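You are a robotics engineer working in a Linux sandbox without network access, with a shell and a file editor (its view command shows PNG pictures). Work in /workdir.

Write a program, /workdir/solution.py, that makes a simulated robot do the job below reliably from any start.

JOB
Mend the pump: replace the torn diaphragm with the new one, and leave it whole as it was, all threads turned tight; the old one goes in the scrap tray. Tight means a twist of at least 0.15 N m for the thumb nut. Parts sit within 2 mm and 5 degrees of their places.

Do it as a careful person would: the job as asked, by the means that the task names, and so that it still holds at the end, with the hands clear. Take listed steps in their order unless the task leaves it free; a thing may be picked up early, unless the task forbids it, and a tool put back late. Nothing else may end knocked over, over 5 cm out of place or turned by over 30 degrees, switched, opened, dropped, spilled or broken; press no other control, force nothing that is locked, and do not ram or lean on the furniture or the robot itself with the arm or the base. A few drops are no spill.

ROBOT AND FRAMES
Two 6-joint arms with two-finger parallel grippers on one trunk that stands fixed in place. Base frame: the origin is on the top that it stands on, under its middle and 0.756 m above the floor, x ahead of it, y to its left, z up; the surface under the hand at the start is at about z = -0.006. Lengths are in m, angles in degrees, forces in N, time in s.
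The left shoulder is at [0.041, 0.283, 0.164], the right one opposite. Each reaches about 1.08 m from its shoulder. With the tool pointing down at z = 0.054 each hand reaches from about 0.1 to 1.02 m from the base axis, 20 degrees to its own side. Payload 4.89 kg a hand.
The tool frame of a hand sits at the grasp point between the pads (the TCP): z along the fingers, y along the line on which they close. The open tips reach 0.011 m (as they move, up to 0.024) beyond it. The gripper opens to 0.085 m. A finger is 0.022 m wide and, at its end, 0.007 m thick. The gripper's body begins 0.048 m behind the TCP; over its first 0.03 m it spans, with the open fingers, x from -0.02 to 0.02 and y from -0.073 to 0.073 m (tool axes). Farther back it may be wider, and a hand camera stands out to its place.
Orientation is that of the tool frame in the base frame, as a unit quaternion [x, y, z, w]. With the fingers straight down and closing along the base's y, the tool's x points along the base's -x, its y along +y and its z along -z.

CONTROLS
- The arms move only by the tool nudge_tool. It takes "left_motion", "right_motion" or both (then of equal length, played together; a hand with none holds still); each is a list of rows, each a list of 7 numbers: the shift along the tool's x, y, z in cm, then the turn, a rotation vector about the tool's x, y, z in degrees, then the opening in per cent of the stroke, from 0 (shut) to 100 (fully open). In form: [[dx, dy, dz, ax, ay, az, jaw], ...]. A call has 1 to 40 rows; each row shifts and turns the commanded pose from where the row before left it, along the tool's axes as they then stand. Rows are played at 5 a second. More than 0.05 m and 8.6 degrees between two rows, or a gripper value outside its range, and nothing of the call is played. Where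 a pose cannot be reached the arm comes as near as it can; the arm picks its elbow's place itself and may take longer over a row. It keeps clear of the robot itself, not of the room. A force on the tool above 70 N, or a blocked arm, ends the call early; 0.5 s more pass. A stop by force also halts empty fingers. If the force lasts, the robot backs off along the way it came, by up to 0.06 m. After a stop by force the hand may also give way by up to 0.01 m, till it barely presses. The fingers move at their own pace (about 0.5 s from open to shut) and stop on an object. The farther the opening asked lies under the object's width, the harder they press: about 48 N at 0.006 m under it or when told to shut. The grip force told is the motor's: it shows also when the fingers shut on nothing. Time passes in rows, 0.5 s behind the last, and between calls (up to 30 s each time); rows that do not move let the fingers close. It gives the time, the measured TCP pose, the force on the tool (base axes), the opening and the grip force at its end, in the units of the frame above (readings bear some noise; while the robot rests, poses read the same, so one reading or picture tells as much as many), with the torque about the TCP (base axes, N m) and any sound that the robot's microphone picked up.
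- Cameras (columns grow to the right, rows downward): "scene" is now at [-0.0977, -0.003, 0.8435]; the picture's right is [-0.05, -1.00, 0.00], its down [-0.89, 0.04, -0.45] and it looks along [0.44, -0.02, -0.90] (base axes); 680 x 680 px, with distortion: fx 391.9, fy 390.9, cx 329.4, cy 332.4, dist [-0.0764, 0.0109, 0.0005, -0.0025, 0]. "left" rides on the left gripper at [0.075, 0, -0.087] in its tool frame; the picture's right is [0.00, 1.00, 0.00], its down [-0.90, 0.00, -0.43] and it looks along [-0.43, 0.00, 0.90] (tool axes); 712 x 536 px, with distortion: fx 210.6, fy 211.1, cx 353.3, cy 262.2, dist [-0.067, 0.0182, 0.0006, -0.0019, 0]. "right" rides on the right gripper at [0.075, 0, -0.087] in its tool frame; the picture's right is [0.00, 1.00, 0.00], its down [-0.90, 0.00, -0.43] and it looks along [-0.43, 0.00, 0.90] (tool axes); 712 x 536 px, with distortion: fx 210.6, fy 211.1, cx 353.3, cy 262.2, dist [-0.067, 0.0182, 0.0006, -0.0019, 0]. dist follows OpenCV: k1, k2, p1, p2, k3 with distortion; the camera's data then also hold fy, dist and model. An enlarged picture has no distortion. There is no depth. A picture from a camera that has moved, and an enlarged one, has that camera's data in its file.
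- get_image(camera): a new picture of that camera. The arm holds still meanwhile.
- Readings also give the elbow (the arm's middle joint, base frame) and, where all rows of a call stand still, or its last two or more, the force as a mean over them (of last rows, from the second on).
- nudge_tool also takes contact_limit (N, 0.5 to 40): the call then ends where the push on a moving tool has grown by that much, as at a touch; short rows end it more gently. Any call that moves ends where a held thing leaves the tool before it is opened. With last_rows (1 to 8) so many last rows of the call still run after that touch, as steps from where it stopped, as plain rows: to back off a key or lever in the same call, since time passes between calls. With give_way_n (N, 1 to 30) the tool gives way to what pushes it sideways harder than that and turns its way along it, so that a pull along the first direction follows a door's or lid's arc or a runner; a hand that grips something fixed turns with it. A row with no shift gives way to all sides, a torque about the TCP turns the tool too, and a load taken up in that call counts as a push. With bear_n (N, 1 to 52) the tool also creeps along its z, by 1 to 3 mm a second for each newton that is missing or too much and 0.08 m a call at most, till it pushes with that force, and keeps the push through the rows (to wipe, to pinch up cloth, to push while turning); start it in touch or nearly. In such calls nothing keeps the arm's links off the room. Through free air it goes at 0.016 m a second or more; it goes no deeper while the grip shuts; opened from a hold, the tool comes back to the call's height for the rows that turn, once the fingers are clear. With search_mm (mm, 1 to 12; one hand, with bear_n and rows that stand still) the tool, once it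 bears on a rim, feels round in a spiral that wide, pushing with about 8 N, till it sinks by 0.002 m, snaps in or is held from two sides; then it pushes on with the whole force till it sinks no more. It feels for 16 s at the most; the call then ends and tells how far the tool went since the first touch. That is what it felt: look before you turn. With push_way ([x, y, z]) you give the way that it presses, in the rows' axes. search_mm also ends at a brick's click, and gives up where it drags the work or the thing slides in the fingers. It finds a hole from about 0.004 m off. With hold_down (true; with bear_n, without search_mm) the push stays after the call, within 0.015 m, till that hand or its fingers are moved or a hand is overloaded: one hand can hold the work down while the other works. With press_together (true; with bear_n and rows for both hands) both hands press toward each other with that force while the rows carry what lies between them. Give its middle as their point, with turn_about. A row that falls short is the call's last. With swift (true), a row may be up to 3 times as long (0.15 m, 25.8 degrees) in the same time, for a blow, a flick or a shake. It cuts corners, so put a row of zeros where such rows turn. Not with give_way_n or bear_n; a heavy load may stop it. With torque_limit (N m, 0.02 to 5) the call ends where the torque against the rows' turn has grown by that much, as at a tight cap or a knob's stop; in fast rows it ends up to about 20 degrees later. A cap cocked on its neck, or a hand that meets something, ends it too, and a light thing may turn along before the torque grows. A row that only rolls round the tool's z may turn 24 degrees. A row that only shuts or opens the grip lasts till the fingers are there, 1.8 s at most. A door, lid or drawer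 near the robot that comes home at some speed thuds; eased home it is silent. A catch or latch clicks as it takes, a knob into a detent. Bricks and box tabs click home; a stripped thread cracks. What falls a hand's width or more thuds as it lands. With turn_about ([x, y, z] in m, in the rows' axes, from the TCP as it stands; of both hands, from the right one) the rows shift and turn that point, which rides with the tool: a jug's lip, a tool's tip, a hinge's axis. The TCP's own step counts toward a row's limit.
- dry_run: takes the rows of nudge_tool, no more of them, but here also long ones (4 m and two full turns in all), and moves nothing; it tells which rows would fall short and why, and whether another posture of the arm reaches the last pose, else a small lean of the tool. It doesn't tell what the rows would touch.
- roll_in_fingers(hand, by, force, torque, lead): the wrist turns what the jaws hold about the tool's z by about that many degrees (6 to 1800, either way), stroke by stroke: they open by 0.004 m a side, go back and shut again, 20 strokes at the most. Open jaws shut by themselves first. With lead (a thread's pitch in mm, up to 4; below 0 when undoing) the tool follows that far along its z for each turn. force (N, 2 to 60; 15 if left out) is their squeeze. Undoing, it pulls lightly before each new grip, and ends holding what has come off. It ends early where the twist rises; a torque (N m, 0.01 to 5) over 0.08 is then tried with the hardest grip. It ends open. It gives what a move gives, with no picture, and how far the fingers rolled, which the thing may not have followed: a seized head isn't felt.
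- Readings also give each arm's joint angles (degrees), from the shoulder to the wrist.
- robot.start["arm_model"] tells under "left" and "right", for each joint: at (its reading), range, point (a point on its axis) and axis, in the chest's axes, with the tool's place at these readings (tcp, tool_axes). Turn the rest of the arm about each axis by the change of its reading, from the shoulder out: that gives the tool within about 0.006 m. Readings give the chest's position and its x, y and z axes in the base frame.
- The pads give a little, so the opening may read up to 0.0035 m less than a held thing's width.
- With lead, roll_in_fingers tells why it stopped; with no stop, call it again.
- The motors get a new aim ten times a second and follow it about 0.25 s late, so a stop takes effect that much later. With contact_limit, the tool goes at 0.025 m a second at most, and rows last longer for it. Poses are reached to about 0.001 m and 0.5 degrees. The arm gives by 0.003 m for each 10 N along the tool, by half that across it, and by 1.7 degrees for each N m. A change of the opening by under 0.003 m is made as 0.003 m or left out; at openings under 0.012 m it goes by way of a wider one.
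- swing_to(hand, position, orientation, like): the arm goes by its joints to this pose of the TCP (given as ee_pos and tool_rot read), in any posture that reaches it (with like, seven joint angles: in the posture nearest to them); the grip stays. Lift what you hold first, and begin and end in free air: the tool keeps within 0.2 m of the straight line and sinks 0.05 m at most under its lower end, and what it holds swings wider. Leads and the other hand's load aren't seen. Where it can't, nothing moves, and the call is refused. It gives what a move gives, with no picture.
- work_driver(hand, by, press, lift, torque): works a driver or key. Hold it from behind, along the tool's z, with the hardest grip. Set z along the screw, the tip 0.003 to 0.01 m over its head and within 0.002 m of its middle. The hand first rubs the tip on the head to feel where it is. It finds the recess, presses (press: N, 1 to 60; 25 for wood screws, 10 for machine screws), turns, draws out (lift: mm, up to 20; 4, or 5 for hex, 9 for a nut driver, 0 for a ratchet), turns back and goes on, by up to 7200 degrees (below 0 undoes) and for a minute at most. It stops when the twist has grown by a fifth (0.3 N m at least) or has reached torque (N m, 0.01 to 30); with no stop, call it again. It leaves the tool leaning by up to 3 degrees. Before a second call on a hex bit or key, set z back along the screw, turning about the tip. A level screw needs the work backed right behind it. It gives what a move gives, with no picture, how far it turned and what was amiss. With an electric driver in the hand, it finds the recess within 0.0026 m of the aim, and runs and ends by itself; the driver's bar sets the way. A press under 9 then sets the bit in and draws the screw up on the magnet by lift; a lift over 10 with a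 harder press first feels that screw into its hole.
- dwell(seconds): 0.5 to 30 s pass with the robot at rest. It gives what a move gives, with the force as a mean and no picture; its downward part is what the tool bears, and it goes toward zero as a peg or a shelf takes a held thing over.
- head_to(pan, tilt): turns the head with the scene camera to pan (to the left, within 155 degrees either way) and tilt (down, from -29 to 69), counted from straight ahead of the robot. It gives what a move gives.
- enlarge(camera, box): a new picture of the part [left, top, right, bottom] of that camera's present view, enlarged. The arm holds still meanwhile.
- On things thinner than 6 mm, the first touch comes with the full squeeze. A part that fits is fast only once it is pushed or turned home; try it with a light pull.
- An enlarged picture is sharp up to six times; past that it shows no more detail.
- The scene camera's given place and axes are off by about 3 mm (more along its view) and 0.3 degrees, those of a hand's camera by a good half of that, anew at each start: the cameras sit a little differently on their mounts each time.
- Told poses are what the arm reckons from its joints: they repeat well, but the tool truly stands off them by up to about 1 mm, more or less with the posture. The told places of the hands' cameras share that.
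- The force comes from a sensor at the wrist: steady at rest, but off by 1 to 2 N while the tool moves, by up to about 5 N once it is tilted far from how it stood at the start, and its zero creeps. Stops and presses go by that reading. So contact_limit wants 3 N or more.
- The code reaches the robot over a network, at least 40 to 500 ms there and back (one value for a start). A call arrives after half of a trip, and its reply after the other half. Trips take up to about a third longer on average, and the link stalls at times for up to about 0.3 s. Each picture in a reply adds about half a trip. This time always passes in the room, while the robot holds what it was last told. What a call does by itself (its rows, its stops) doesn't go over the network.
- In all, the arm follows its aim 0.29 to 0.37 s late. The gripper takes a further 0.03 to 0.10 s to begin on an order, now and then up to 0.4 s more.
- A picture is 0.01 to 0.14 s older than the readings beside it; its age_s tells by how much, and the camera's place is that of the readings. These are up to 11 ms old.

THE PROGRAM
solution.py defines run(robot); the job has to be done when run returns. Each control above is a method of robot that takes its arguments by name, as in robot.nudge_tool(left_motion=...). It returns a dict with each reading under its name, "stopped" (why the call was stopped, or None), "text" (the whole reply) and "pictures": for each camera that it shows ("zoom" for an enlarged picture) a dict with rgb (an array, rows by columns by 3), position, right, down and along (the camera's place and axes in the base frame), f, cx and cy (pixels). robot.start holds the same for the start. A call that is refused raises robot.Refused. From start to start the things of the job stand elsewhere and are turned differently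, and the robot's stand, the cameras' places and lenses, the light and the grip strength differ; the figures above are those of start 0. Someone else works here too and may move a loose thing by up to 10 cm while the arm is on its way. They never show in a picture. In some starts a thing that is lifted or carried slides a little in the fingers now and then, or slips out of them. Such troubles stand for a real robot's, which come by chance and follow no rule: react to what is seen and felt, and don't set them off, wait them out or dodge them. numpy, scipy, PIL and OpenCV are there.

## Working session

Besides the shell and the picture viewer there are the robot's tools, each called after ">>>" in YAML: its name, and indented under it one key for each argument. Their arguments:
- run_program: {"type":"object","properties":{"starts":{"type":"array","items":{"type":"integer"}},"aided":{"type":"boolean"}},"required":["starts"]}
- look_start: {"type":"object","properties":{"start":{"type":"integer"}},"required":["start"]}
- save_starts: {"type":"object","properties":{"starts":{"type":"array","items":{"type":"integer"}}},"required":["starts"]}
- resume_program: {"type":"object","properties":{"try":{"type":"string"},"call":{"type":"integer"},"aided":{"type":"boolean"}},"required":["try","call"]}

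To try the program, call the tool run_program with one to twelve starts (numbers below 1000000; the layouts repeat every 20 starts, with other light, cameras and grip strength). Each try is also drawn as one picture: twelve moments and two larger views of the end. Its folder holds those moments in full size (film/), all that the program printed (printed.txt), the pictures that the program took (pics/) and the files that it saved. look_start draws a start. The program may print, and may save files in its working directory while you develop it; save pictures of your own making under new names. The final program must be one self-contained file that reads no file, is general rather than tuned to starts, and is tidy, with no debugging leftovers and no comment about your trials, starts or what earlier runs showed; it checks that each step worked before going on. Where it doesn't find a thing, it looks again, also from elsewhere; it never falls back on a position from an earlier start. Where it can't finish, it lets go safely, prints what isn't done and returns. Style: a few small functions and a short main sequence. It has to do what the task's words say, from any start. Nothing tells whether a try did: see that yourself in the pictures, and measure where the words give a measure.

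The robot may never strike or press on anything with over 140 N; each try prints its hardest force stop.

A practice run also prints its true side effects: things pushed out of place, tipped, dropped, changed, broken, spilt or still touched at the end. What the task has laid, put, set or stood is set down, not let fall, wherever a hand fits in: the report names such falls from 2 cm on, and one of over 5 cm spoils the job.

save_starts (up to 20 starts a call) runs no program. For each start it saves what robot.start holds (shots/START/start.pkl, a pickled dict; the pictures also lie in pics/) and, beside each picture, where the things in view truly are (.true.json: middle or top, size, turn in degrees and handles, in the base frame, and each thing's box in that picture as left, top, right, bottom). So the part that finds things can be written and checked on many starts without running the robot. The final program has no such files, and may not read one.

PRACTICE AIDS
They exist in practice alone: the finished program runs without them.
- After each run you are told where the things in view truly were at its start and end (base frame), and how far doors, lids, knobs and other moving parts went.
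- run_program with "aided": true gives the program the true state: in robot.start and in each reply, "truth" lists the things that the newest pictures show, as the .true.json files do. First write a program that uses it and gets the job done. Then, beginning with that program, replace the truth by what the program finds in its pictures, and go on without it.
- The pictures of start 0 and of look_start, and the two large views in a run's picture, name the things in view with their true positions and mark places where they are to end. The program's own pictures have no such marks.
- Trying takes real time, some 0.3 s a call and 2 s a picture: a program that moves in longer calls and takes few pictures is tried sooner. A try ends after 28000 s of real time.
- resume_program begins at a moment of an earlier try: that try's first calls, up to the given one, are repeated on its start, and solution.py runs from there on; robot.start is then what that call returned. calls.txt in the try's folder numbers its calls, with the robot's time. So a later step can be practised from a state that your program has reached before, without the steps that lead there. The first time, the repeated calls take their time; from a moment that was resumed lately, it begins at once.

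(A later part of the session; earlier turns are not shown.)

View /tmp/m2.png

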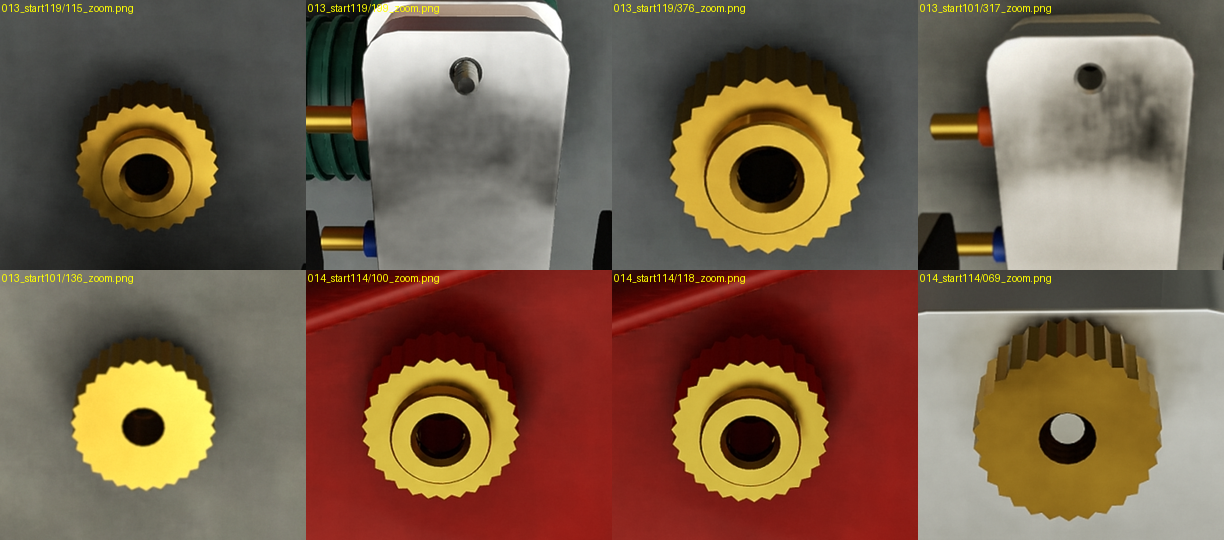

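```bash
cd /workdir && cat -n dev/core.py | sed -n 1,430p
```

```text
     1	"""Mend the vacuum pump: nuts off, head off, swap the diaphragm, head on, nuts tight.
     2	
     3	The right arm does the work and finds everything with its hand camera. The head (cover and
     4	valve plate) is handled in one grip, which keeps the two loose valves shut in between them.
     5	Lengths are in m and angles in degrees; a part's position is the middle of its underside.
     6	"""
     7	from contextlib import suppress
     8	from dataclasses import dataclass, field, replace
     9	from functools import partial
    10	from itertools import permutations, product
    11	from typing import Callable, NamedTuple
    12	
    13	import cv2
    14	import numpy as np
    15	from numpy.linalg import norm
    16	from scipy.optimize import least_squares
    17	from scipy.spatial.transform import Rotation
    18	
    19	UP = np.array([0.0, 0.0, 1.0])
    20	DOWN = Rotation.from_quat([0, 1, 0, 0])
    21	
    22	STROKE = 0.085          # widest opening of the gripper
    23	TIP = 0.024             # shut finger tips beyond the TCP
    24	CAMERA_OUT = 0.075      # hand camera beside the tool's axis
    25	PLAY = 0.016            # room between a part and the open fingers, both sides together
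    26	
    27	STUD_SPACING = 0.076
    28	PORT_SPACING = 0.042    # the head's two brass hose ports ...
    29	PORT_OUT = 0.039        # ... and how far their middles stand from its long axis
    30	NUT_HEIGHT = 0.013
    31	DIAPHRAGM_HEIGHT = 0.0175
    32	PITCH_MM = 1.0
    33	TORQUE = 0.3            # N m
    34	
    35	# Heights above the table.
    36	DIAPHRAGM_SEAT, HEAD_SEAT, NUT_SEAT = 0.083, 0.088, 0.130
    37	TRAY_FLOOR = 0.004
    38	CARRY = 0.155           # a carried part clears the studs
    39	LOOKOUT = 0.32          # the hand clears the leaflet
    40	
    41	LOOKOUTS = [(0.25, 0.0), (0.2, 0.2), (0.27, -0.2), (0.08, -0.15), (0.08, 0.12),
    42	            (0.45, 0.15), (0.47, -0.08), (0.42, -0.35)]
    43	TRIES = 8
    44	
    45	
    46	class Mishap(Exception):
    47	    """A step went wrong in a way that another try may put right."""
    48	
    49	
    50	class OutOfReach(Mishap):
    51	    """The arm fell short of a pose."""
    52	
    53	
    54	class Unfinished(Exception):
    55	    """The job cannot go on."""
    56	
    57	
    58	def at(point, z):
    59	    return np.array([point[0], point[1], z])
    60	
    61	
    62	def apart(a, b):
    63	    return norm(np.subtract(a[:2], b[:2]))
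    64	
    65	
    66	def heading(yaw):
    67	    return np.array([np.cos(np.radians(yaw)), np.sin(np.radians(yaw)), 0.0])
    68	
    69	
    70	def bearing(vector):
    71	    return np.degrees(np.arctan2(vector[1], vector[0]))
    72	
    73	
    74	def attitude(yaw, lean=0.0):
    75	    """Fingers down, leaning about their closing line, the camera opposite heading(yaw)."""
    76	    return Rotation.from_euler("ZY", [yaw, lean], degrees=True) * DOWN
    77	
    78	
    79	# ---------------------------------------------------------------------------- moving
    80	
    81	class Arm:
    82	    """Moves one hand to poses in the base frame and watches what it holds."""
    83	
    84	    def __init__(self, robot, side):
    85	        self.robot, self.side = robot, side
    86	        self.foot = np.array(robot.start["arm_model"][side]["point"][0])
    87	        self.opening, self.held = STROKE, None
    88	        self.read(robot.start)
    89	        self.resync()
    90	
    91	    def read(self, reply):
    92	        self.reply = reply
    93	        self.pos = np.array(reply[f"{self.side}_ee_pos"])
    94	        self.rot = Rotation.from_quat(reply[f"{self.side}_tool_rot"])
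    95	        self.force = np.array(reply[f"{self.side}_ft_force"])
    96	        self.gap = reply[f"{self.side}_finger_gap"]
    97	
    98	    def resync(self):
    99	        """Take the measured pose for the commanded one, with the yaw as the wrist is wound."""
   100	        self.aim, self.aim_rot = self.pos, self.rot
   101	        joints = self.reply[f"{self.side}_joint angles"]
   102	        wound = (joints[0] - joints[6]) * (1 if self.side == "right" else -1)
   103	        yaw, self.lean, _ = (self.rot * DOWN.inv()).as_euler("ZYX", degrees=True)
   104	        self.yaw = yaw + 360 * round((wound - yaw) / 360)
   105	
   106	    def rows(self, poses, step, turn):
   107	        """Rows along straight lines through poses, each of them (x, y, z, yaw, lean)."""
   108	        last, rot, rows = np.array([*self.aim, self.yaw, self.lean]), self.aim_rot, []
   109	        for pose in np.array(poses):
   110	            change = pose - last
   111	            count = int(max(norm(change[:3]) / step, norm(change[3:]) / turn)) + 1
   112	            for between in np.linspace(last, pose, count + 1)[1:]:
   113	                turned = attitude(*between[3:])
   114	                rows.append([*rot.inv().apply(change[:3]) * 100 / count,
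   115	                             *(rot.inv() * turned).as_rotvec(degrees=True)])
   116	                rot = turned
   117	            last = pose
   118	        return rows
   119	
   120	    def motion(self, rows):
   121	        jaw = 100 * self.opening / STROKE
   122	        return {f"{self.side}_motion": [[*map(float, row), jaw] for row in rows]}
   123	
   124	    def reaches(self, *poses):
   125	        reply = self.robot.dry_run(**self.motion(self.rows(poses, 0.3, 45)))
   126	        return "fall short" not in reply["text"]
   127	
   128	    def play(self, rows, rest=0, **options):
   129	        """Play rows and then rest for some more; True if all of them ran."""
   130	        rows = rows + [[0] * 6] * rest
   131	        for first in range(0, len(rows), 40):
   132	            self.read(self.robot.nudge_tool(**self.motion(rows[first:first + 40]), **options))
   133	            if self.held and abs(self.gap - self.held.width) > 0.004:
   134	                self.resync()
   135	                part, self.held = self.held, None
   136	                part.pos = at(self.pos, part.pos[2])
   137	                raise Mishap(f"the {part.name} is not in the fingers")
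   138	            if "out of reach" in self.reply["text"]:
   139	                self.resync()
   140	                raise OutOfReach("a pose is out of reach")
   141	            if self.reply["stopped"]:
   142	                return False
   143	        return True
   144	
   145	    def feel(self, pos, yaw=None, lean=None, step=0.04, rest=0, **options):
   146	        """Go straight to a pose; False if something stops the hand on the way."""
   147	        yaw = self.yaw if yaw is None else yaw
   148	        lean = self.lean if lean is None else lean
   149	        if not self.play(self.rows([(*pos, yaw, lean)], step, 7), rest, **options):
   150	            self.resync()
   151	            return False
   152	        self.aim, self.aim_rot, self.yaw, self.lean = np.array(pos), attitude(yaw, lean), yaw, lean
   153	        if rest:  # at rest in free air, the reading shows how far the command has drifted
   154	            drift = (self.rot * self.aim_rot.inv()).as_rotvec()
   155	            self.aim = self.aim + 0.4 * (self.pos - self.aim)
   156	            self.aim_rot = Rotation.from_rotvec(0.4 * drift) * self.aim_rot
   157	        return True
   158	
   159	    def move(self, *pose, **options):
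   160	        if not self.feel(*pose, **options):
   161	            raise Mishap("the hand met something on its way")
   162	
   163	    def travel(self, pos, *turn, rest=0):
   164	        """Go to a pose by rising first and sinking last, slowly and ready to stop at a touch."""
   165	        care = {}
   166	        if pos[2] > self.aim[2] + 0.003:
   167	            self.move(at(self.aim, pos[2]))
   168	        elif pos[2] < self.aim[2] - 0.003:
   169	            self.move(at(pos, self.aim[2]), *turn)
   170	            care = {"step": 0.008, "contact_limit": 8}
   171	        self.move(pos, *turn, rest=rest, **care)
   172	
   173	    def sink(self, depth, force, step=0.003):
   174	        """Go down until the push has grown by force; False if nothing is met."""
   175	        return not self.feel(self.aim - depth * UP, step=step, contact_limit=force)
   176	
   177	    def bear(self, rows, force, **options):
   178	        self.play(rows, bear_n=force, **options)
   179	        self.resync()
   180	
   181	    def roll(self, degrees, **options):
   182	        """Turn a nut stroke by stroke; gives the reason if that ended early."""
   183	        self.read(self.robot.roll_in_fingers(hand=self.side, by=degrees, force=30,
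   184	                                             lead=float(np.copysign(PITCH_MM, degrees)), **options))
   185	        self.resync()
   186	        return self.reply["stopped"] or ""
   187	
   188	    def jaws(self, opening):
   189	        self.opening = opening
   190	        self.play([], rest=2)
   191	
   192	    def grip(self, part):
   193	        self.held = part
   194	        self.jaws(part.width - 0.009)
   195	
   196	    def release(self):
   197	        part, self.held = self.held, None
   198	        self.jaws(part.width + PLAY)
   199	
   200	
   201	# ---------------------------------------------------------------------------- seeing
   202	
   203	class Sight(NamedTuple):
   204	    point: np.ndarray
   205	    yaw: float
   206	    length: float
   207	    width: float
   208	    fill: float  # the share of it that has the colour
   209	
   210	
   211	class View:
   212	    """A hand camera picture of the square of a given half width round a point."""
   213	
   214	    SIZE = 600
   215	    HUES = {"brass": (50, 17, 0.35), "orange": (17, 13, 0.5), "blue": (228, 22, 0.55),
   216	            "brown": (27, 13, 0.35), "red": (357, 14, 0.35)}  # hue, spread, least saturation
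   217	
   218	    def __init__(self, picture, mount, centre, half):
   219	        self.picture, self.centre, self.half = picture, centre, half
   220	        self.scale = 2 * half / self.SIZE
   221	        self.origin, self.axes = self.placed(mount)
   222	        rgb = cv2.GaussianBlur(np.float32(picture["rgb"]), (0, 0), 1.0)
   223	        greys = rgb[(rgb.min(axis=2) > 0.7 * rgb.max(axis=2)) & (rgb.min(axis=2) > 50)]
   224	        grey = np.median(greys, axis=0) if len(greys) > 2000 else np.float32([128] * 3)
   225	        self.white = 255 / grey.max()
   226	        self.rgb = np.minimum(rgb / grey, self.white)
   227	
   228	    def placed(self, mount):
   229	        """The camera's place and axes, given how it is shifted and turned on its mount."""
   230	        axes = np.column_stack([self.picture[key] for key in ("right", "down", "along")])
   231	        return (self.picture["position"] + axes @ mount[:3],
   232	                axes @ Rotation.from_rotvec(mount[3:]).as_matrix())
   233	
   234	    def point(self, cell, level):
   235	        return at(self.centre[:2] - self.half + self.scale * np.asarray(cell), level)
   236	
   237	    def cell(self, point):
   238	        cell = (point[:2] - self.centre[:2] + self.half) / self.scale
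   239	        return tuple(int(c) for c in np.clip(cell, 0, self.SIZE - 1))
   240	
   241	    def plan(self, level):
   242	        """Hue, saturation and brightness against neutral grey, laid out on a level plane."""
   243	        lens = np.array([[self.picture["f"], 0, self.picture["cx"]],
   244	                         [0, self.picture["f"], self.picture["cy"]], [0, 0, 1]])
   245	        grid = np.column_stack([[self.scale, 0, 0], [0, self.scale, 0],
   246	                                self.point((0, 0), level) - self.origin])
   247	        return cv2.split(cv2.cvtColor(cv2.warpPerspective(
   248	            self.rgb, lens @ self.axes.T @ grid, (self.SIZE, self.SIZE),
   249	            flags=cv2.INTER_LINEAR | cv2.WARP_INVERSE_MAP), cv2.COLOR_RGB2HSV))
   250	
   251	    def mask(self, colour, level):
   252	        hue, saturation, value = self.plan(level)
   253	        if colour == "black":
   254	            return np.uint8(value < 0.42)
   255	        middle, spread, least = self.HUES[colour]
   256	        least *= np.interp(value / self.white, (0.65, 1), (1, 0.4))  # glare bleaches colours
   257	        return np.uint8((abs((hue - middle + 180) % 360 - 180) < spread)
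   258	                        & (saturation > least) & (saturation * value > 0.07))
   259	
   260	    def blobs(self, colour, level, pare=0.0):
   261	        """A colour's patches on a level plane, with small holes filled and the rim pared off."""
   262	        def outlines(image):
   263	            return cv2.findContours(np.uint8(image), cv2.RETR_LIST, cv2.CHAIN_APPROX_SIMPLE)[0]
   264	
   265	        mask = cv2.morphologyEx(self.mask(colour, level), cv2.MORPH_OPEN, np.ones((3, 3)))
   266	        solid = cv2.morphologyEx(mask, cv2.MORPH_CLOSE, np.ones((7, 7)))
   267	        for outline in outlines(solid):
   268	            if cv2.contourArea(outline) < (0.025 / self.scale) ** 2:
   269	                cv2.fillPoly(solid, [outline], 1)
   270	        depth = cv2.distanceTransform(solid, cv2.DIST_L2, cv2.DIST_MASK_PRECISE) * self.scale
   271	        found = []
   272	        for hull in map(cv2.convexHull, outlines(depth > pare)):
   273	            moments = cv2.moments(hull)
   274	            if moments["m00"] > (0.004 / self.scale) ** 2:
   275	                _, (a, b), angle = cv2.minAreaRect(hull)
   276	                cell = moments["m10"] / moments["m00"], moments["m01"] / moments["m00"]
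   277	                fill = cv2.mean(mask, cv2.fillPoly(np.zeros_like(mask), [hull], 1))[0]
   278	                found.append(Sight(self.point(cell, level), angle + 90 * (a < b),
   279	                                   max(a, b) * self.scale, min(a, b) * self.scale, fill))
   280	        return found
   281	
   282	    def room(self, level, ignore=None):
   283	        """For each cell, the distance to the nearest thing that is not bare table."""
   284	        _, saturation, value = self.plan(level)
   285	        shade = cv2.GaussianBlur(np.log(value + 0.1), (0, 0), 0.0015 / self.scale)
   286	        slope = np.hypot(*np.gradient(shade, self.scale))
   287	        bare = cv2.medianBlur(np.uint8((slope < 35) & (saturation < 0.3) & (value > 0.42)), 3)
   288	        if ignore:
   289	            cv2.circle(bare, self.cell(ignore.pos), int((ignore.radius + 0.009) / self.scale), 1, -1)
   290	        return cv2.distanceTransform(np.pad(bare[1:-1, 1:-1], 1), cv2.DIST_L2, 5).T * self.scale
   291	
   292	
   293	def nuts_in(view, level):
   294	    return [blob for blob in view.blobs("brass", level)
   295	            if 0.018 < blob.length < 0.033 and 0.011 < blob.width < 0.027]
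   296	
   297	
   298	def torn_diaphragms_in(view, level):
   299	    return [blob for blob in view.blobs("brown", level)
   300	            if 0.047 < blob.length < 0.06 and blob.width > 0.036 and blob.fill > 0.6]
   301	
   302	
   303	def new_diaphragms_in(view, level):
   304	    """Black discs with the boss up; paring parts them from dark things that they touch."""
   305	    return [blob for blob in view.blobs("black", level, pare=0.02)
   306	            if blob.length < 0.02 and blob.width > 0.007 and blob.fill < 0.8]
   307	
   308	
   309	def trays_in(view, level):
   310	    return [blob for blob in view.blobs("red", level)
   311	            if 0.12 < blob.length < 0.15 and 0.1 < blob.width < 0.13]
   312	
   313	
   314	def heads_in(view, level):
   315	    """Heads, known by their ports: the inlet has a blue collar, the outlet an orange one."""
   316	    ports = [blob for blob in view.blobs("brass", level) if 0.009 < blob.length < 0.019]
   317	    collars = view.blobs("blue", level), view.blobs("orange", level)
   318	    found = []
   319	    for inlet, outlet in permutations(ports, 2):
   320	        back = np.cross(inlet.point - outlet.point, UP) / PORT_SPACING
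   321	        marked = any(apart(collar.point, port.point - 0.009 * back) < 0.005
   322	                     for port, seen in zip((inlet, outlet), collars) for collar in seen)
   323	        if marked and abs(norm(back) - 1) < 0.12:
   324	            middle = (inlet.point + outlet.point) / 2 - PORT_OUT * back
   325	            found.append(inlet._replace(point=middle, yaw=bearing(back)))
   326	    return found
   327	
   328	
   329	def meeting(origin_a, point_a, origin_b, point_b):
   330	    """Where two lines of sight come nearest, and by how much they miss each other."""
   331	    ray_a, ray_b = point_a - origin_a, point_b - origin_b
   332	    s, t = np.linalg.lstsq(np.column_stack([ray_a, -ray_b]), origin_b - origin_a, rcond=None)[0]
   333	    a, b = origin_a + s * ray_a, origin_b + t * ray_b
   334	    return (a + b) / 2, norm(a - b)
   335	
   336	
   337	class Camera:
   338	    """The right hand's camera."""
   339	
   340	    def __init__(self, robot, arm):
   341	        self.robot, self.arm, self.mount = robot, arm, np.zeros(6)
   342	        self.lens = robot.start["pictures"]["right"]
   343	        self.place = arm.rot.inv().apply(self.lens["position"] - arm.pos)
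   344	        self.axes = arm.rot.inv().apply([self.lens[key] for key in ("right", "down", "along")])
   345	
   346	    def view(self, centre, half):
   347	        corners = centre + half * np.array([[1, 1, 0], [1, -1, 0], [-1, 1, 0], [-1, -1, 0]])
   348	        rays = (self.arm.rot.inv().apply(corners - self.arm.pos) - self.place) @ self.axes.T
   349	        pixels = self.lens["f"] * rays[:, :2] / rays[:, 2:] + (self.lens["cx"], self.lens["cy"])
   350	        pixels = np.clip(pixels, 0, self.lens["rgb"].shape[1::-1])
   351	        box = [int(edge) for edge in (*pixels.min(axis=0), *pixels.max(axis=0))]
   352	        picture = self.robot.enlarge(camera="right", box=box)["pictures"]["zoom"]
   353	        return View(picture, self.mount, centre, half)
   354	
   355	    def calibrate(self, sightings):
   356	        """Fit the mount so that all (view, point) sightings of one point agree; gives that point."""
   357	        def misfit(guess):
   358	            errors = [guess[:3] / 0.002, guess[3:6] / 0.003]
   359	            for view, point in sightings:
   360	                origin, axes = view.placed(guess[:6])
   361	                ray = axes @ view.axes.T @ (point - view.origin)
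   362	                seen = origin + ray * (point[2] - origin[2]) / ray[2]
   363	                errors.append((seen[:2] - guess[6:]) / 0.0002)
   364	            return np.concatenate(errors)
   365	
   366	        first = sightings[0][1]
   367	        fit = least_squares(misfit, [*self.mount, *first[:2]], x_scale=0.001).x
   368	        self.mount = fit[:6]
   369	        return at(fit[6:], first[2])
   370	
   371	
   372	# ---------------------------------------------------------------------------- handling
   373	
   374	@dataclass(eq=False)
   375	class Part:
   376	    name: str
   377	    detect: Callable
   378	    level: float            # height of what the detector sees, above the underside
   379	    radius: float
   380	    width: float = 0.0      # between the fingers
   381	    hold: float = 0.0       # height of the TCP above the underside when it is gripped
   382	    seat: np.ndarray = None
   383	    pos: np.ndarray = None
   384	    sight: Sight = None
   385	    in_hand: np.ndarray = None  # its position in the tool's frame while it is held ...
   386	    lean: float = 0.0           # ... and the lean of the hand that took it
   387	    tried: list = field(default_factory=list)  # grasps that came to nothing
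   388	
   389	
   390	class Bench:
   391	    """Finds, picks up and sets down the parts round the pump."""
   392	
   393	    def __init__(self, robot):
   394	        self.arm, self.idle_arm = Arm(robot, "right"), Arm(robot, "left")
   395	        self.camera = Camera(robot, self.arm)
   396	        self.nuts = [Part("thumb nut", nuts_in, 0.0075, 0.011, 0.022, 0.0265) for _ in range(2)]
   397	        self.head = Part("head", heads_in, 0.032, 0.056, 0.054, 0.027)
   398	        self.old = Part("torn diaphragm", torn_diaphragms_in, 0.003, 0.026, 0.018, 0.0305)
   399	        self.new = Part("new diaphragm", new_diaphragms_in, 0.003, 0.026, 0.018, 0.0305)
   400	        self.tray = Part("scrap tray", trays_in, 0.024, 0.085)
   401	        self.table, self.pump_yaw = 0.0, 0.0
   402	
   403	    def look(self, centre, half=0.17, aside=CAMERA_OUT, yaw=90, height=LOOKOUT):
   404	        """A view from above; the camera is plumb over the centre unless told otherwise."""
   405	        self.arm.travel(at(centre + aside * heading(yaw), self.table + height), yaw, 0, rest=2)
   406	        return self.camera.view(centre, half)
   407	
   408	    def spotted(self, part, view, near, within):
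   409	        sights = [sight for sight in part.detect(view, near[2] + part.level)
   410	                  if apart(sight.point, near) < within]
   411	        if not sights:
   412	            raise Mishap(f"the {part.name} is not where it was expected")
   413	        return min(sights, key=lambda sight: apart(sight.point, near))
   414	
   415	    def matches(self, part, view, other):
   416	        """(position, sight) of each such part that two views agree on, on the table or pump."""
   417	        twins = [nut for nut in self.nuts if part in self.nuts and nut is not part]
   418	        for floor in [self.table] + ([] if part.seat is None else [part.seat[2]]):
   419	            for a, b in product(*(part.detect(one, floor + part.level) for one in (view, other))):
   420	                point, miss = meeting(view.origin, a.point, other.origin, b.point)
   421	                pos = point - part.level * UP
   422	                if (miss < 0.003 and -0.015 < pos[2] - floor < 0.05
   423	                        and (floor == self.table or apart(pos, self.head.seat) < 0.065)
   424	                        and all(apart(pos, twin.pos) > 0.012 for twin in twins)):
   425	                    yield pos, a
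   426	
   427	    def locate(self, part, place):
   428	        """Look for a part from over a place and from beside it; gives the first view if found."""
   429	        centre = at(place, self.table)
   430	        with suppress(OutOfReach):
```

```bash
cd /workdir && cat -n dev/core.py | sed -n 430,900p; cat dev/wrap.py; cat dev/ed.py
```

```text
   430	        with suppress(OutOfReach):
   431	            view = self.look(centre)
   432	            for aside in (0, 2 * CAMERA_OUT):
   433	                found = list(self.matches(part, view, self.look(centre, aside=aside)))
   434	                if found:
   435	                    part.pos, part.sight = min(found, key=lambda one: apart(one[0], place))
   436	                    return view
   437	                if not part.detect(view, self.table + part.level):
   438	                    break
   439	        return None
   440	
   441	    def find(self, part):
   442	        """Look for a part where it was last, then all over the table; gives a view of it."""
   443	        for place in ([] if part.pos is None else [part.pos]) + LOOKOUTS:
   444	            view = self.locate(part, place)
   445	            if view:
   446	                return view if apart(part.pos, place) < 0.03 else self.locate(part, part.pos) or view
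   447	        raise Unfinished(f"the {part.name} was not found")
   448	
   449	    def hindrance(self, part, room, view, pose):
   450	        """How far the hand, taken as a set of balls, would cut into the pump or other things."""
   451	        side = (part.width + PLAY) / 2
   452	        balls = [(0, 0, -0.11, 0.043, 0.3), (0.08, 0, -0.1, 0.04, 0.3)]  # place, radius, weight
   453	        for sign in (1, -1):
   454	            balls += [(0, sign * (side + 0.002), 0.012, 0.012, 3),
   455	                      (0, sign * (side + 0.02), -0.04, 0.022, 0.2),
   456	                      (0, sign * 0.05, -0.08, 0.024, 0.2)]
   457	        boxes = [((0, 0, 0), (0.034, 0.055, 0.145)),        # middle and half size of the body,
   458	                 ((0.09, 0, 0), (0.06, 0.038, 0.08)),       # the motor
   459	                 ((0.04, 0, 0), (0.008, 0.026, 0.125))]     # and the ports
   460	        to_pump, cost = Rotation.from_euler("z", -self.pump_yaw, degrees=True), 0.0
   461	        for *offset, radius, weight in balls:
   462	            ball = pose[:3] + attitude(*pose[3:]).apply(offset)
   463	            local = to_pump.apply(ball - at(self.head.seat, self.table))
   464	            clear = min(norm(np.maximum(abs(local - middle) - half, 0)) for middle, half in boxes)
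   465	            cost += 15 * max(radius - clear, 0) + weight * max(radius - room[view.cell(ball)], 0)
   466	        failed = sum(apart(pose, old) < 0.01 and abs(pose[3] - old[3]) < 20 for old in part.tried)
   467	        return cost + 0.03 * failed + abs(pose[3] - 90) * 1e-5 + abs(pose[4]) * 1.5e-3
   468	
   469	    def grasp(self, part, yaw, lean):
   470	        """The pose that takes a part by the finger tips, clear of what it lies on."""
   471	        pads = part.pos + UP * (part.hold - 0.018 + 0.011 * abs(np.sin(np.radians(lean))))
   472	        return np.array([*pads - attitude(yaw, lean).apply(0.018 * UP), yaw, lean])
   473	
   474	    def best_grasp(self, part, view, yaws):
   475	        room = view.room(self.table, ignore=part)
   476	        poses = [self.grasp(part, yaw, lean) for yaw in yaws for lean in (0, -20, 20, -35, 35)]
   477	        for pose in sorted(poses, key=partial(self.hindrance, part, room, view)):
   478	            if self.arm.reaches((*at(pose, self.arm.aim[2]), *pose[3:]), pose):
   479	                return pose
   480	        raise Unfinished(f"the {part.name} is out of reach")
   481	
   482	    def topple(self, nut, view):
   483	        """Brush a nut that stands on its rim over onto a face."""
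   484	        axis = nut.sight.yaw + 90
   485	        nut.pos = at(nut.pos, self.table)
   486	        *_, yaw, lean = self.best_grasp(nut, view, axis % 90 + np.array([-90, 0, 90]))
   487	        room = view.room(self.table, ignore=nut)
   488	        way = max(heading(axis), -heading(axis), key=lambda w: room[view.cell(nut.pos - 0.035 * w)])
   489	        start = self.grasp(nut, yaw, lean)[:3] + 0.0135 * UP - 0.023 * way
   490	        self.arm.opening = 0.0
   491	        self.arm.travel(start + 0.03 * UP, yaw, lean)
   492	        self.arm.move(start, contact_limit=5)
   493	        self.arm.move(start + 0.022 * way + 0.008 * UP, step=0.003, contact_limit=5)
   494	
   495	    def approach(self, part):
   496	        """Find a part and bring the open fingers near it; gives the view that it was found in."""
   497	        arm = self.arm
   498	        arm.opening = part.width + PLAY
   499	        view = self.find(part)
   500	        low = part.pos[2] < self.table + 0.06
   501	        if part in self.nuts and low and part.sight.width < 0.78 * part.sight.length:
   502	            self.topple(part, view)
   503	            raise Mishap("the thumb nut stood on its rim")
   504	        if part is self.old:  # with its boss down it is taken by the rim
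   505	            part.level, part.width = (0.015, 0.052) if part.sight.fill > 0.93 else (0.003, 0.018)
   506	            arm.opening = part.width + PLAY
   507	        if apart(part.pos, part.seat) < 0.008 and not low:
   508	            pose = self.grasp(part, self.pump_yaw + 90, 0)
   509	        elif part.width > 0.03:
   510	            pose = self.best_grasp(part, view, part.sight.yaw % 180 + np.array([-90, 90]))
   511	        else:
   512	            pose = self.best_grasp(part, view, range(-90, 211, 15))
   513	        part.tried.append(pose)
   514	        arm.travel(pose[:3] - attitude(*pose[3:]).apply(0.05 * UP), *pose[3:], rest=2)
   515	        return view
   516	
   517	    def pinpoint(self, part, view):
   518	        """Correct a part's position with a look from close by."""
   519	        close = self.camera.view(part.pos + part.level * UP, part.radius + 0.02)
   520	        sight = self.spotted(part, close, part.pos, 0.015)
   521	        point, miss = meeting(view.origin, part.sight.point, close.origin, sight.point)
   522	        if miss > 0.002:
   523	            raise Mishap(f"the {part.name} has moved")
   524	        part.pos, part.sight = point - part.level * UP, sight
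   525	        if part.pos[2] < self.table + 0.003:
   526	            part.pos = at(self.spotted(part, close, at(part.pos, self.table), 0.01).point, self.table)
   527	        elif norm(part.pos - part.seat) < 0.003 and apart(part.pos, part.seat) < 0.0015:
   528	            part.pos = part.seat
   529	
   530	    def pick(self, part):
   531	        """Find a part and close the fingers on it."""
   532	        arm = self.arm
   533	        self.pinpoint(part, self.approach(part))
   534	        yaw, part.lean = arm.yaw, arm.lean
   535	        if part is self.head:
   536	            yaw += (part.sight.yaw - yaw) % 180 - 90
   537	        pos = self.grasp(part, yaw, part.lean)[:3]
   538	        back = attitude(yaw, part.lean).apply(-0.04 * UP)
   539	        arm.move(pos + back, yaw, contact_limit=8)
   540	        arm.move(pos, step=0.005, rest=2, contact_limit=8)
   541	        part.in_hand = arm.rot.inv().apply(part.pos - arm.pos) * (1, 0, 1)
   542	        arm.grip(part)
   543	        part.tried.clear()
   544	        if part.lean:
   545	            arm.move(pos + back, contact_limit=20)
   546	
   547	    def pose_for(self, part, pos, yaw, lean):
   548	        """The pose of the hand that brings the held part to a position."""
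   549	        return (*pos - attitude(yaw, lean).apply(part.in_hand), yaw, lean)
   550	
   551	    def carry(self, part, pos, yaw, lean=0, rest=0):
   552	        """Take the held part over everything to a position."""
   553	        pose = self.pose_for(part, pos, yaw, lean)
   554	        over = at(pose, pose[2] + max(self.table + CARRY - pos[2], 0))
   555	        self.arm.travel(over, yaw, lean)
   556	        self.arm.move(pose[:3], rest=rest)
   557	
   558	    def free_spot(self, part, yaw, lean):
   559	        """A roomy place near the pump, on the working arm's side, to set a part down."""
   560	        pump = self.head.seat
   561	        view = self.look(at(pump + (0.16, -0.24, 0), self.table), 0.3, aside=0)
   562	        room = view.room(self.table) - part.radius
   563	        spots = [(view.point(cell, self.table), min(room[tuple(cell)], 0.075))
   564	                 for cell in np.argwhere(room[::15, ::15] > 0.03) * 15]
   565	        for spot, _ in sorted(spots, key=lambda one: apart(one[0], pump + (0.1, -0.1, 0)) - 6 * one[1]):
   566	            pose = self.grasp(replace(part, pos=spot), yaw, lean)
   567	            if (spot[1] < pump[1] - 0.08 and apart(spot, self.arm.foot) > 0.29
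   568	                    and self.arm.reaches((*pose[:3] + CARRY * UP, yaw, lean), pose)):
   569	                return spot
   570	        raise Unfinished(f"there is no room for the {part.name}")
   571	
   572	    def lay(self, part, spot, yaw, lean):
   573	        """Set the held part down at a spot."""
   574	        arm = self.arm
   575	        self.carry(part, spot + 0.06 * UP, yaw, lean)
   576	        if not arm.sink(0.11, 8 if part is self.head else 4, step=0.004):
   577	            raise Mishap(f"nothing bears the {part.name}")
   578	        early = arm.pos[2] - self.pose_for(part, spot, yaw, lean)[2]
   579	        if early > 0.011 + part.radius * abs(np.radians(lean)):
   580	            part.in_hand[2] += early  # in case it has only slid down in the fingers
   581	            raise Mishap(f"something is in the way of the {part.name}")
   582	        part.pos = spot
   583	        arm.release()
   584	        arm.move(arm.aim + 0.05 * UP)
   585	
   586	    def touch(self, point):
   587	        """The height of the surface at a point, felt with the shut fingers."""
   588	        arm = self.arm
   589	        arm.opening = 0.0
   590	        arm.travel(point + (TIP + 0.015) * UP, self.pump_yaw + 90, 0, rest=2)
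   591	        if not arm.sink(0.03, 4, step=0.002):
   592	            raise Mishap("nothing was felt where the pump should be")
   593	        height = arm.pos[2] - TIP
   594	        arm.move(arm.aim + 0.025 * UP)
   595	        return height
   596	
   597	    def confirm_top(self, part, height):
   598	        """Feel that a fitted part stands no higher than it should."""
   599	        top = part.seat + height * UP
   600	        if abs(self.touch(top) - top[2]) > 0.0012:
   601	            raise Mishap(f"the {part.name} is not down on its seat")
   602	
   603	    def clear_hand(self):
   604	        """Set down whatever the hand holds, and raise it."""
   605	        arm, part = self.arm, self.arm.held
   606	        if part:
   607	            self.lay(part, self.free_spot(part, 90, part.lean), 90, part.lean)
   608	        arm.move(at(arm.aim, self.table + LOOKOUT))
   609	
   610	
   611	# ---------------------------------------------------------------------------- the steps
   612	
   613	def park_left_arm(bench):
   614	    """Swing the idle arm out to its side, which turns its shoulder away from the work."""
   615	    arm = bench.idle_arm
   616	    for yaw in (20, 55, 90, 125):
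   617	        arm.travel(at(arm.foot + 0.55 * heading(yaw), 0.42), yaw, 0)
   618	
   619	
   620	def sight_pump(bench):
   621	    """Rough places of the two nuts, the nearer to the working arm first."""
   622	    nut = bench.nuts[0]
   623	    for place in LOOKOUTS:
   624	        centre = at(place, bench.table + NUT_SEAT + nut.level)
   625	        view = bench.look(centre, 0.16)
   626	        for a, b in permutations(nuts_in(view, centre[2]), 2):
   627	            scale = apart(a.point, b.point) / STUD_SPACING
   628	            if abs(scale - 1) < 0.07 and a.point[1] < b.point[1]:
   629	                return [view.origin + (sight.point - view.origin) / scale - nut.level * UP
   630	                        for sight in (a, b)]
   631	    raise Unfinished("the pump was not found")
   632	
   633	
   634	def survey(bench):
   635	    """Feel the pump's height, calibrate the camera on a nut and measure where the parts sit."""
   636	    nut = bench.nuts[0]
   637	    first, second = sight_pump(bench)
   638	    top = bench.touch(first + NUT_HEIGHT * UP)
   639	    bench.table = top - NUT_HEIGHT - NUT_SEAT
   640	    first[2] = second[2] = bench.table + NUT_SEAT
   641	    bench.arm.opening = nut.width + PLAY
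   642	
   643	    def sighting(pos, aside, yaw, height):
   644	        view = bench.look(pos + nut.level * UP, 0.031, aside, yaw, height)
   645	        return view, bench.spotted(nut, view, pos, 0.012).point
   646	
   647	    low, high = NUT_SEAT + nut.hold + 0.05, NUT_SEAT + LOOKOUT
   648	    stations = [(0, 90, low), (CAMERA_OUT, 90, low), (CAMERA_OUT, -90, low),
   649	                (CAMERA_OUT, -90, high), (CAMERA_OUT, 90, high)]
   650	    first = at(bench.camera.calibrate([sighting(first, *station) for station in stations]), first[2])
   651	    second = at(sighting(second, CAMERA_OUT, 90, low)[1], first[2])
   652	    if abs(apart(first, second) - STUD_SPACING) > 0.0015:
   653	        raise Unfinished("the pump could not be measured")
   654	    bench.pump_yaw = bearing(np.cross(second - first, UP))
   655	    middle = (first + second) / 2
   656	    seats = [first, second, at(middle, bench.table + HEAD_SEAT), at(middle, bench.table + DIAPHRAGM_SEAT)]
   657	    for part, seat in zip([*bench.nuts, bench.head, bench.old], seats):
   658	        part.seat = part.pos = seat
   659	    bench.new.seat = bench.old.seat
   660	    bench.find(bench.new)
   661	    bench.find(bench.tray)
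   662	
   663	
   664	def unscrew(bench, nut):
   665	    """Turn the gripped nut until it comes off its stud in the fingers."""
   666	    arm = bench.arm
   667	    arm.held = None
   668	    for _ in range(6):
   669	        if "come off" in arm.roll(-1800):
   670	            nut.in_hand = nut.hold * UP
   671	            arm.held = nut
   672	            return
   673	    arm.jaws(nut.width + PLAY)
   674	    raise Mishap("the thumb nut does not come off")
   675	
   676	
   677	def take(bench, part):
   678	    """Get a part upright into the hand, unscrewing it if it is a nut on its stud."""
   679	    bench.pick(part)
   680	    if part.lean:
   681	        raise Mishap(f"the {part.name} could only be taken aslant")
   682	    if part in bench.nuts and apart(part.pos, part.seat) < 0.003:
   683	        unscrew(bench, part)
   684	
   685	
   686	def put_aside(bench, part):
   687	    spot = bench.free_spot(part, bench.pump_yaw + 90, 0)
   688	    take(bench, part)
   689	    bench.lay(part, spot, bench.pump_yaw + 90, 0)
   690	
   691	
   692	def scrap(bench, old):
   693	    """Lay the torn diaphragm in the tray, and see that it lies there."""
   694	    arm, tray = bench.arm, bench.tray
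   695	    bench.find(tray)
   696	    take(bench, old)
   697	    outward = heading(bearing(tray.pos - arm.foot))
   698	    for shift, yaw, lean in [(0, 90, 0), (0.015, 90, 0), (0.015, bearing(outward), 12),
   699	                             (0.015, bearing(outward), 25)]:
   700	        spot = at(tray.pos + shift * outward, bench.table + TRAY_FLOOR)
   701	        if arm.reaches(bench.pose_for(old, at(spot, bench.table + CARRY), yaw, lean),
   702	                       bench.pose_for(old, spot - 0.01 * UP, yaw, lean)):
   703	            break
   704	    else:
   705	        raise Unfinished("the scrap tray is out of reach")
   706	    bench.lay(old, spot, yaw, lean)
   707	    view = bench.find(tray)
   708	    bench.spotted(old, view, at(tray.pos, spot[2]), 0.035)
   709	
   710	
   711	def fit_diaphragm(bench, new):
   712	    """Press the new diaphragm into the recess, and feel and see that it lies home."""
   713	    arm = bench.arm
   714	    take(bench, new)
   715	    bench.carry(new, new.seat + 0.02 * UP, bench.pump_yaw + 90, rest=2)
   716	    arm.sink(0.03, 5)
   717	    arm.bear([], 15, rest=3, search_mm=3)
   718	    new.pos = new.seat
   719	    arm.release()
   720	    arm.move(arm.aim + 0.03 * UP)
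   721	    bench.confirm_top(new, DIAPHRAGM_HEIGHT)
   722	    bench.spotted(new, bench.look(new.seat, 0.045, height=0.2), new.seat, 0.0015)
   723	
   724	
   725	def fit_head(bench, head):
   726	    """Lower the head over the studs the way round that it came off, and feel that it is down."""
   727	    arm = bench.arm
   728	    take(bench, head)
   729	    side = np.sign(np.sin(np.radians(arm.yaw - head.sight.yaw)))
   730	    bench.carry(head, at(head.seat, bench.table + CARRY), bench.pump_yaw + 90 * side, rest=2)
   731	    home = head.seat[2] + head.in_hand[2]
   732	    for _ in range(4):
   733	        arm.sink(arm.aim[2] - home + 0.009, 10, step=0.004)
   734	        if arm.pos[2] < home + 0.015:
   735	            break
   736	        arm.bear([], 12, rest=3, search_mm=4)
   737	    else:
   738	        raise Mishap("the head does not go over the studs")
   739	    head.pos = head.seat
   740	    arm.release()
   741	    arm.move(arm.aim + 0.06 * UP)
   742	    bench.confirm_top(head, NUT_SEAT - HEAD_SEAT)
   743	
   744	
   745	def start_thread(bench, nut):
   746	    """Set a nut on its stud and turn it, without letting go, until a light pull finds it fast."""
   747	    arm = bench.arm
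   748	    bench.carry(nut, at(nut.seat, bench.table + CARRY), 190, rest=2)
   749	    arm.sink(0.025, 4, step=0.002)
   750	    arm.bear([], 8, rest=3, search_mm=3)
   751	    arm.bear([[0, 0, 0, 0, 0, 8]] * 32, 5, turn_about=[float(v) for v in nut.in_hand])
   752	    if arm.feel(arm.aim + 0.009 * UP, step=0.0006, contact_limit=11):
   753	        raise Mishap("the thumb nut has not caught its thread")
   754	    nut.pos = nut.seat
   755	    arm.release()
   756	
   757	
   758	def fit_nut(bench, nut):
   759	    """Start a nut, run it down and tighten it, with the finger tips clear of the cover."""
   760	    arm = bench.arm
   761	    take(bench, nut)
   762	    start_thread(bench, nut)
   763	    for _ in range(6):
   764	        arm.move(nut.seat + (nut.hold + 0.003) * UP, 150, 0, rest=2)
   765	        if "torque asked" in arm.roll(1440, torque=TORQUE):
   766	            break
   767	    else:
   768	        raise Mishap("the thumb nut does not get tight")
   769	    arm.move(arm.aim + 0.03 * UP)
   770	    bench.confirm_top(nut, NUT_HEIGHT)
   771	
   772	
   773	def persist(bench, step, *parts):
   774	    """Do a step; after a mishap, begin it again with an empty hand."""
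   775	    for _ in range(TRIES):
   776	        try:
   777	            bench.clear_hand()
   778	            return step(bench, *parts)
   779	        except Mishap as mishap:
   780	            print(f"Trying again: {mishap}.")
   781	    raise Unfinished(f"{TRIES} tries failed")
   782	
   783	
   784	def run(robot):
   785	    bench = Bench(robot)
   786	    first, second = bench.nuts
   787	    steps = [
   788	        ("move the left arm aside", park_left_arm),
   789	        ("find the pump, the new diaphragm and the tray", survey),
   790	        ("take the first nut off", put_aside, first),
   791	        ("take the second nut off", put_aside, second),
   792	        ("lift the head off", put_aside, bench.head),
   793	        ("scrap the torn diaphragm", scrap, bench.old),
   794	        ("fit the new diaphragm", fit_diaphragm, bench.new),
   795	        ("put the head back", fit_head, bench.head),
   796	        ("fit and tighten the second nut", fit_nut, second),
   797	        ("fit and tighten the first nut", fit_nut, first),
   798	    ]
   799	    try:
   800	        while steps:
   801	            persist(bench, *steps[0][1:])
   802	            steps.pop(0)
   803	        print("The pump is mended and both nuts are tight.")
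   804	    except (Unfinished, robot.Refused) as trouble:
   805	        print(f"Stopped: {trouble}. Not done: {'; '.join(step[0] for step in steps)}.")
   806	    with suppress(Unfinished, robot.Refused):
   807	        persist(bench, Bench.clear_hand)

# ======== practice wrapper
import builtins, sys, traceback
np.set_printoptions(precision=1, suppress=True, linewidth=200)
def log(*a):
    with open("log.txt","a") as f: builtins.print(*a,file=f)
def print(*a): log("PRINT",*a); builtins.print(*a)
TRUE={}
DROP=None
MEASURE=False
NAMES={"thumb nut":"thumb nut","head":"valve plate","torn diaphragm":"torn diaphragm","new diaphragm":"new diaphragm","scrap tray":"scrap tray"}
def true_of(part,near):
    c=[t for t in TRUE.get("t",[]) if t["name"]==NAMES[part.name]]
    if not c: return None
    t=min(c,key=lambda t:apart(t["centre"],near))
    return at(t["centre"],t["foot_top_z"][0]),t["tilt"],t["yaw"]
class Spy:
    def __init__(s,robot): s.r=robot; s.start=robot.start; s.Refused=robot.Refused; s.n=0; s.bench=None; s.fuse=None; s.drops={}; s.rng=np.random.default_rng(int(robot.start["pictures"]["right"]["rgb"].sum()))
    def __getattr__(s,name):
        f=getattr(s.r,name)
        def g(**kw):
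            held=s.bench and s.bench.arm.held; dropped=False
            if not held: s.fuse=None
            elif DROP and name=="nudge_tool" and len(kw)==1 and any(any(row[:6]) for row in kw["right_motion"]):
                if s.fuse is None: s.fuse=int(s.rng.integers(1,11)) if s.rng.random()<DROP[held.name] and s.drops.get(id(held),0)<4 else 10**6
                rows=kw["right_motion"]
                if s.fuse<=len(rows):
                    j=rows[0][6]; k=s.fuse; more=(rows[k:]+[[0]*7]*4)[:4]
                    kw={"right_motion":rows[:k]+[list(m[:6])+[j+(15 if i<2 else 0)] for i,m in enumerate(more)]+[[0]*6+[j]]*6}; dropped=True; s.fuse=10**6
                    s.drops[id(held)]=s.drops.get(id(held),0)+1
                s.fuse-=len(rows)
            r=f(**kw); s.n+=1
            if dropped: log("DROP",held.name,"from",np.array(r["right_ee_pos"])*1000,[(t["name"],t["centre"],t["yaw"],t["tilt"]) for t in r.get("truth",[]) if t["name"] in (("valve plate","head cover") if held.name=="head" else (held.name,)) or "valve" in t["name"] and held.name=="head"])
            if "truth" in r: TRUE["t"]=r["truth"]
            who=">".join(fr.name for fr in traceback.extract_stack()[:-1] if fr.name not in("run","core_run","g","play","feel","move","<module>","<lambda>","<listcomp>","w","main","persist","take","_run_module_as_main","_run_code"))[-44:]
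            if "right_ee_pos" in r and "left_motion" not in kw:
                e=(Rotation.from_quat(r["right_tool_rot"])*DOWN.inv()).as_euler("ZYX",degrees=True)
                extra={k:v for k,v in r.items() if (not k.startswith(("left","right","chest","head","pictures","text","truth","stopped")) and k!="t") or ("right" in k and not k.startswith(("right_","stopped")) and "allow" not in k)}
                h=""
                if s.bench and s.bench.arm.held and TRUE:
                    t=true_of(s.bench.arm.held,r["right_ee_pos"])
                    if t: h="in %s %s"%(Rotation.from_quat(r["right_tool_rot"]).inv().apply(t[0]-r["right_ee_pos"])*1000,t[1])
                st=(r["stopped"] or "").replace("(right hand): the force on the tool changed by as much as was asked; the commanded pose now lies on the row's line, as far along as the tool got","CONTACT")
                log(s.n,r["t"],who,np.array(r["right_ee_pos"])*1000,e,"F",np.array(r["right_ft_force"]),"Tz",r["right_ft_torque"][2],"gap %.1f"%(r["right_finger_gap"]*1000),h,st,extra or "")
            elif name!="nudge_tool": log(s.n,name,who,r["text"][:60])
            return r
        return g
def spy_on(cls,name):
    f=getattr(cls,name)
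    def w(self,part,*a,**k):
        out=f(self,part,*a,**k)
        if name=="touch": log("EST touch",(out-part[2])*1000); return out
        t=true_of(part,part.pos) if name!="free_spot" else None
        log("EST",name,part.name,(out if name=="free_spot" else part.pos)*1000,"err",t and (part.pos-t[0])*1000,t and t[1:],part.sight and np.array(part.sight[1:])*(1,1000,1000,100))
        return out
    setattr(cls,name,w)
for _n in("find","pick","touch","free_spot"): spy_on(Bench,_n)
_init=Bench.__init__
def _i(self,robot): _init(self,robot); robot.bench=self
Bench.__init__=_i
_cal=Camera.calibrate
def _c(self,s):
    p=_cal(self,s); res=[]
    for view,point in s:
        o,a=view.placed(self.mount); ray=a@view.axes.T@(point-view.origin); res+=list((o+ray*(point[2]-o[2])/ray[2]-p)[:2])
    log("EST calib",self.mount[:3]*1000,np.degrees(self.mount[3:]).round(2).tolist(),"res",(np.array(res)*1000).round(2).tolist(),p*1000); return p
Camera.calibrate=_c
core_run=run
def run(robot):
    spy=Spy(robot)
    try: main(spy)
    except Exception: print("CRASH",traceback.format_exc()[-900:])
    if TRUE:
        for t in robot.get_image(camera="right")["truth"]:
            if "centre" in t and t["name"]!="leaflet": log("END",t["name"],t["centre"],t["yaw"],t["tilt"])
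    if MEASURE and all(n.pos is n.seat for n in spy.bench.nuts):
        b=spy.bench; a=b.arm
        for n in b.nuts:
            a.opening=0.038; a.travel(n.seat+(n.hold+0.04)*UP,90,0); a.travel(n.seat+(n.hold+0.001)*UP,90,0,rest=2); a.jaws(0.013); T=[a.reply["right_ft_torque"][2]]
            for k in range(12): a.play([[0,0,0,0,0,-1 if k<6 else -5]]); T.append(a.reply["right_ft_torque"][2])
            log("EST undo torque",T); a.resync(); a.jaws(0.038); a.move(a.aim+0.04*UP)
main=core_run
class Ed:
    def __init__(s,p): s.p=p; s.s=open(p).read()
    def rep(s,a,b):
        assert s.s.count(a)==1,(s.s.count(a),a)
        s.s=s.s.replace(a,b)
    def between(s,a,b,new):
        i=s.s.index(a); j=s.s.index(b,i) if b else len(s.s)
        s.s=s.s[:i]+new+s.s[j:]
    def save(s): open(s.p,'w').write(s.s)
```

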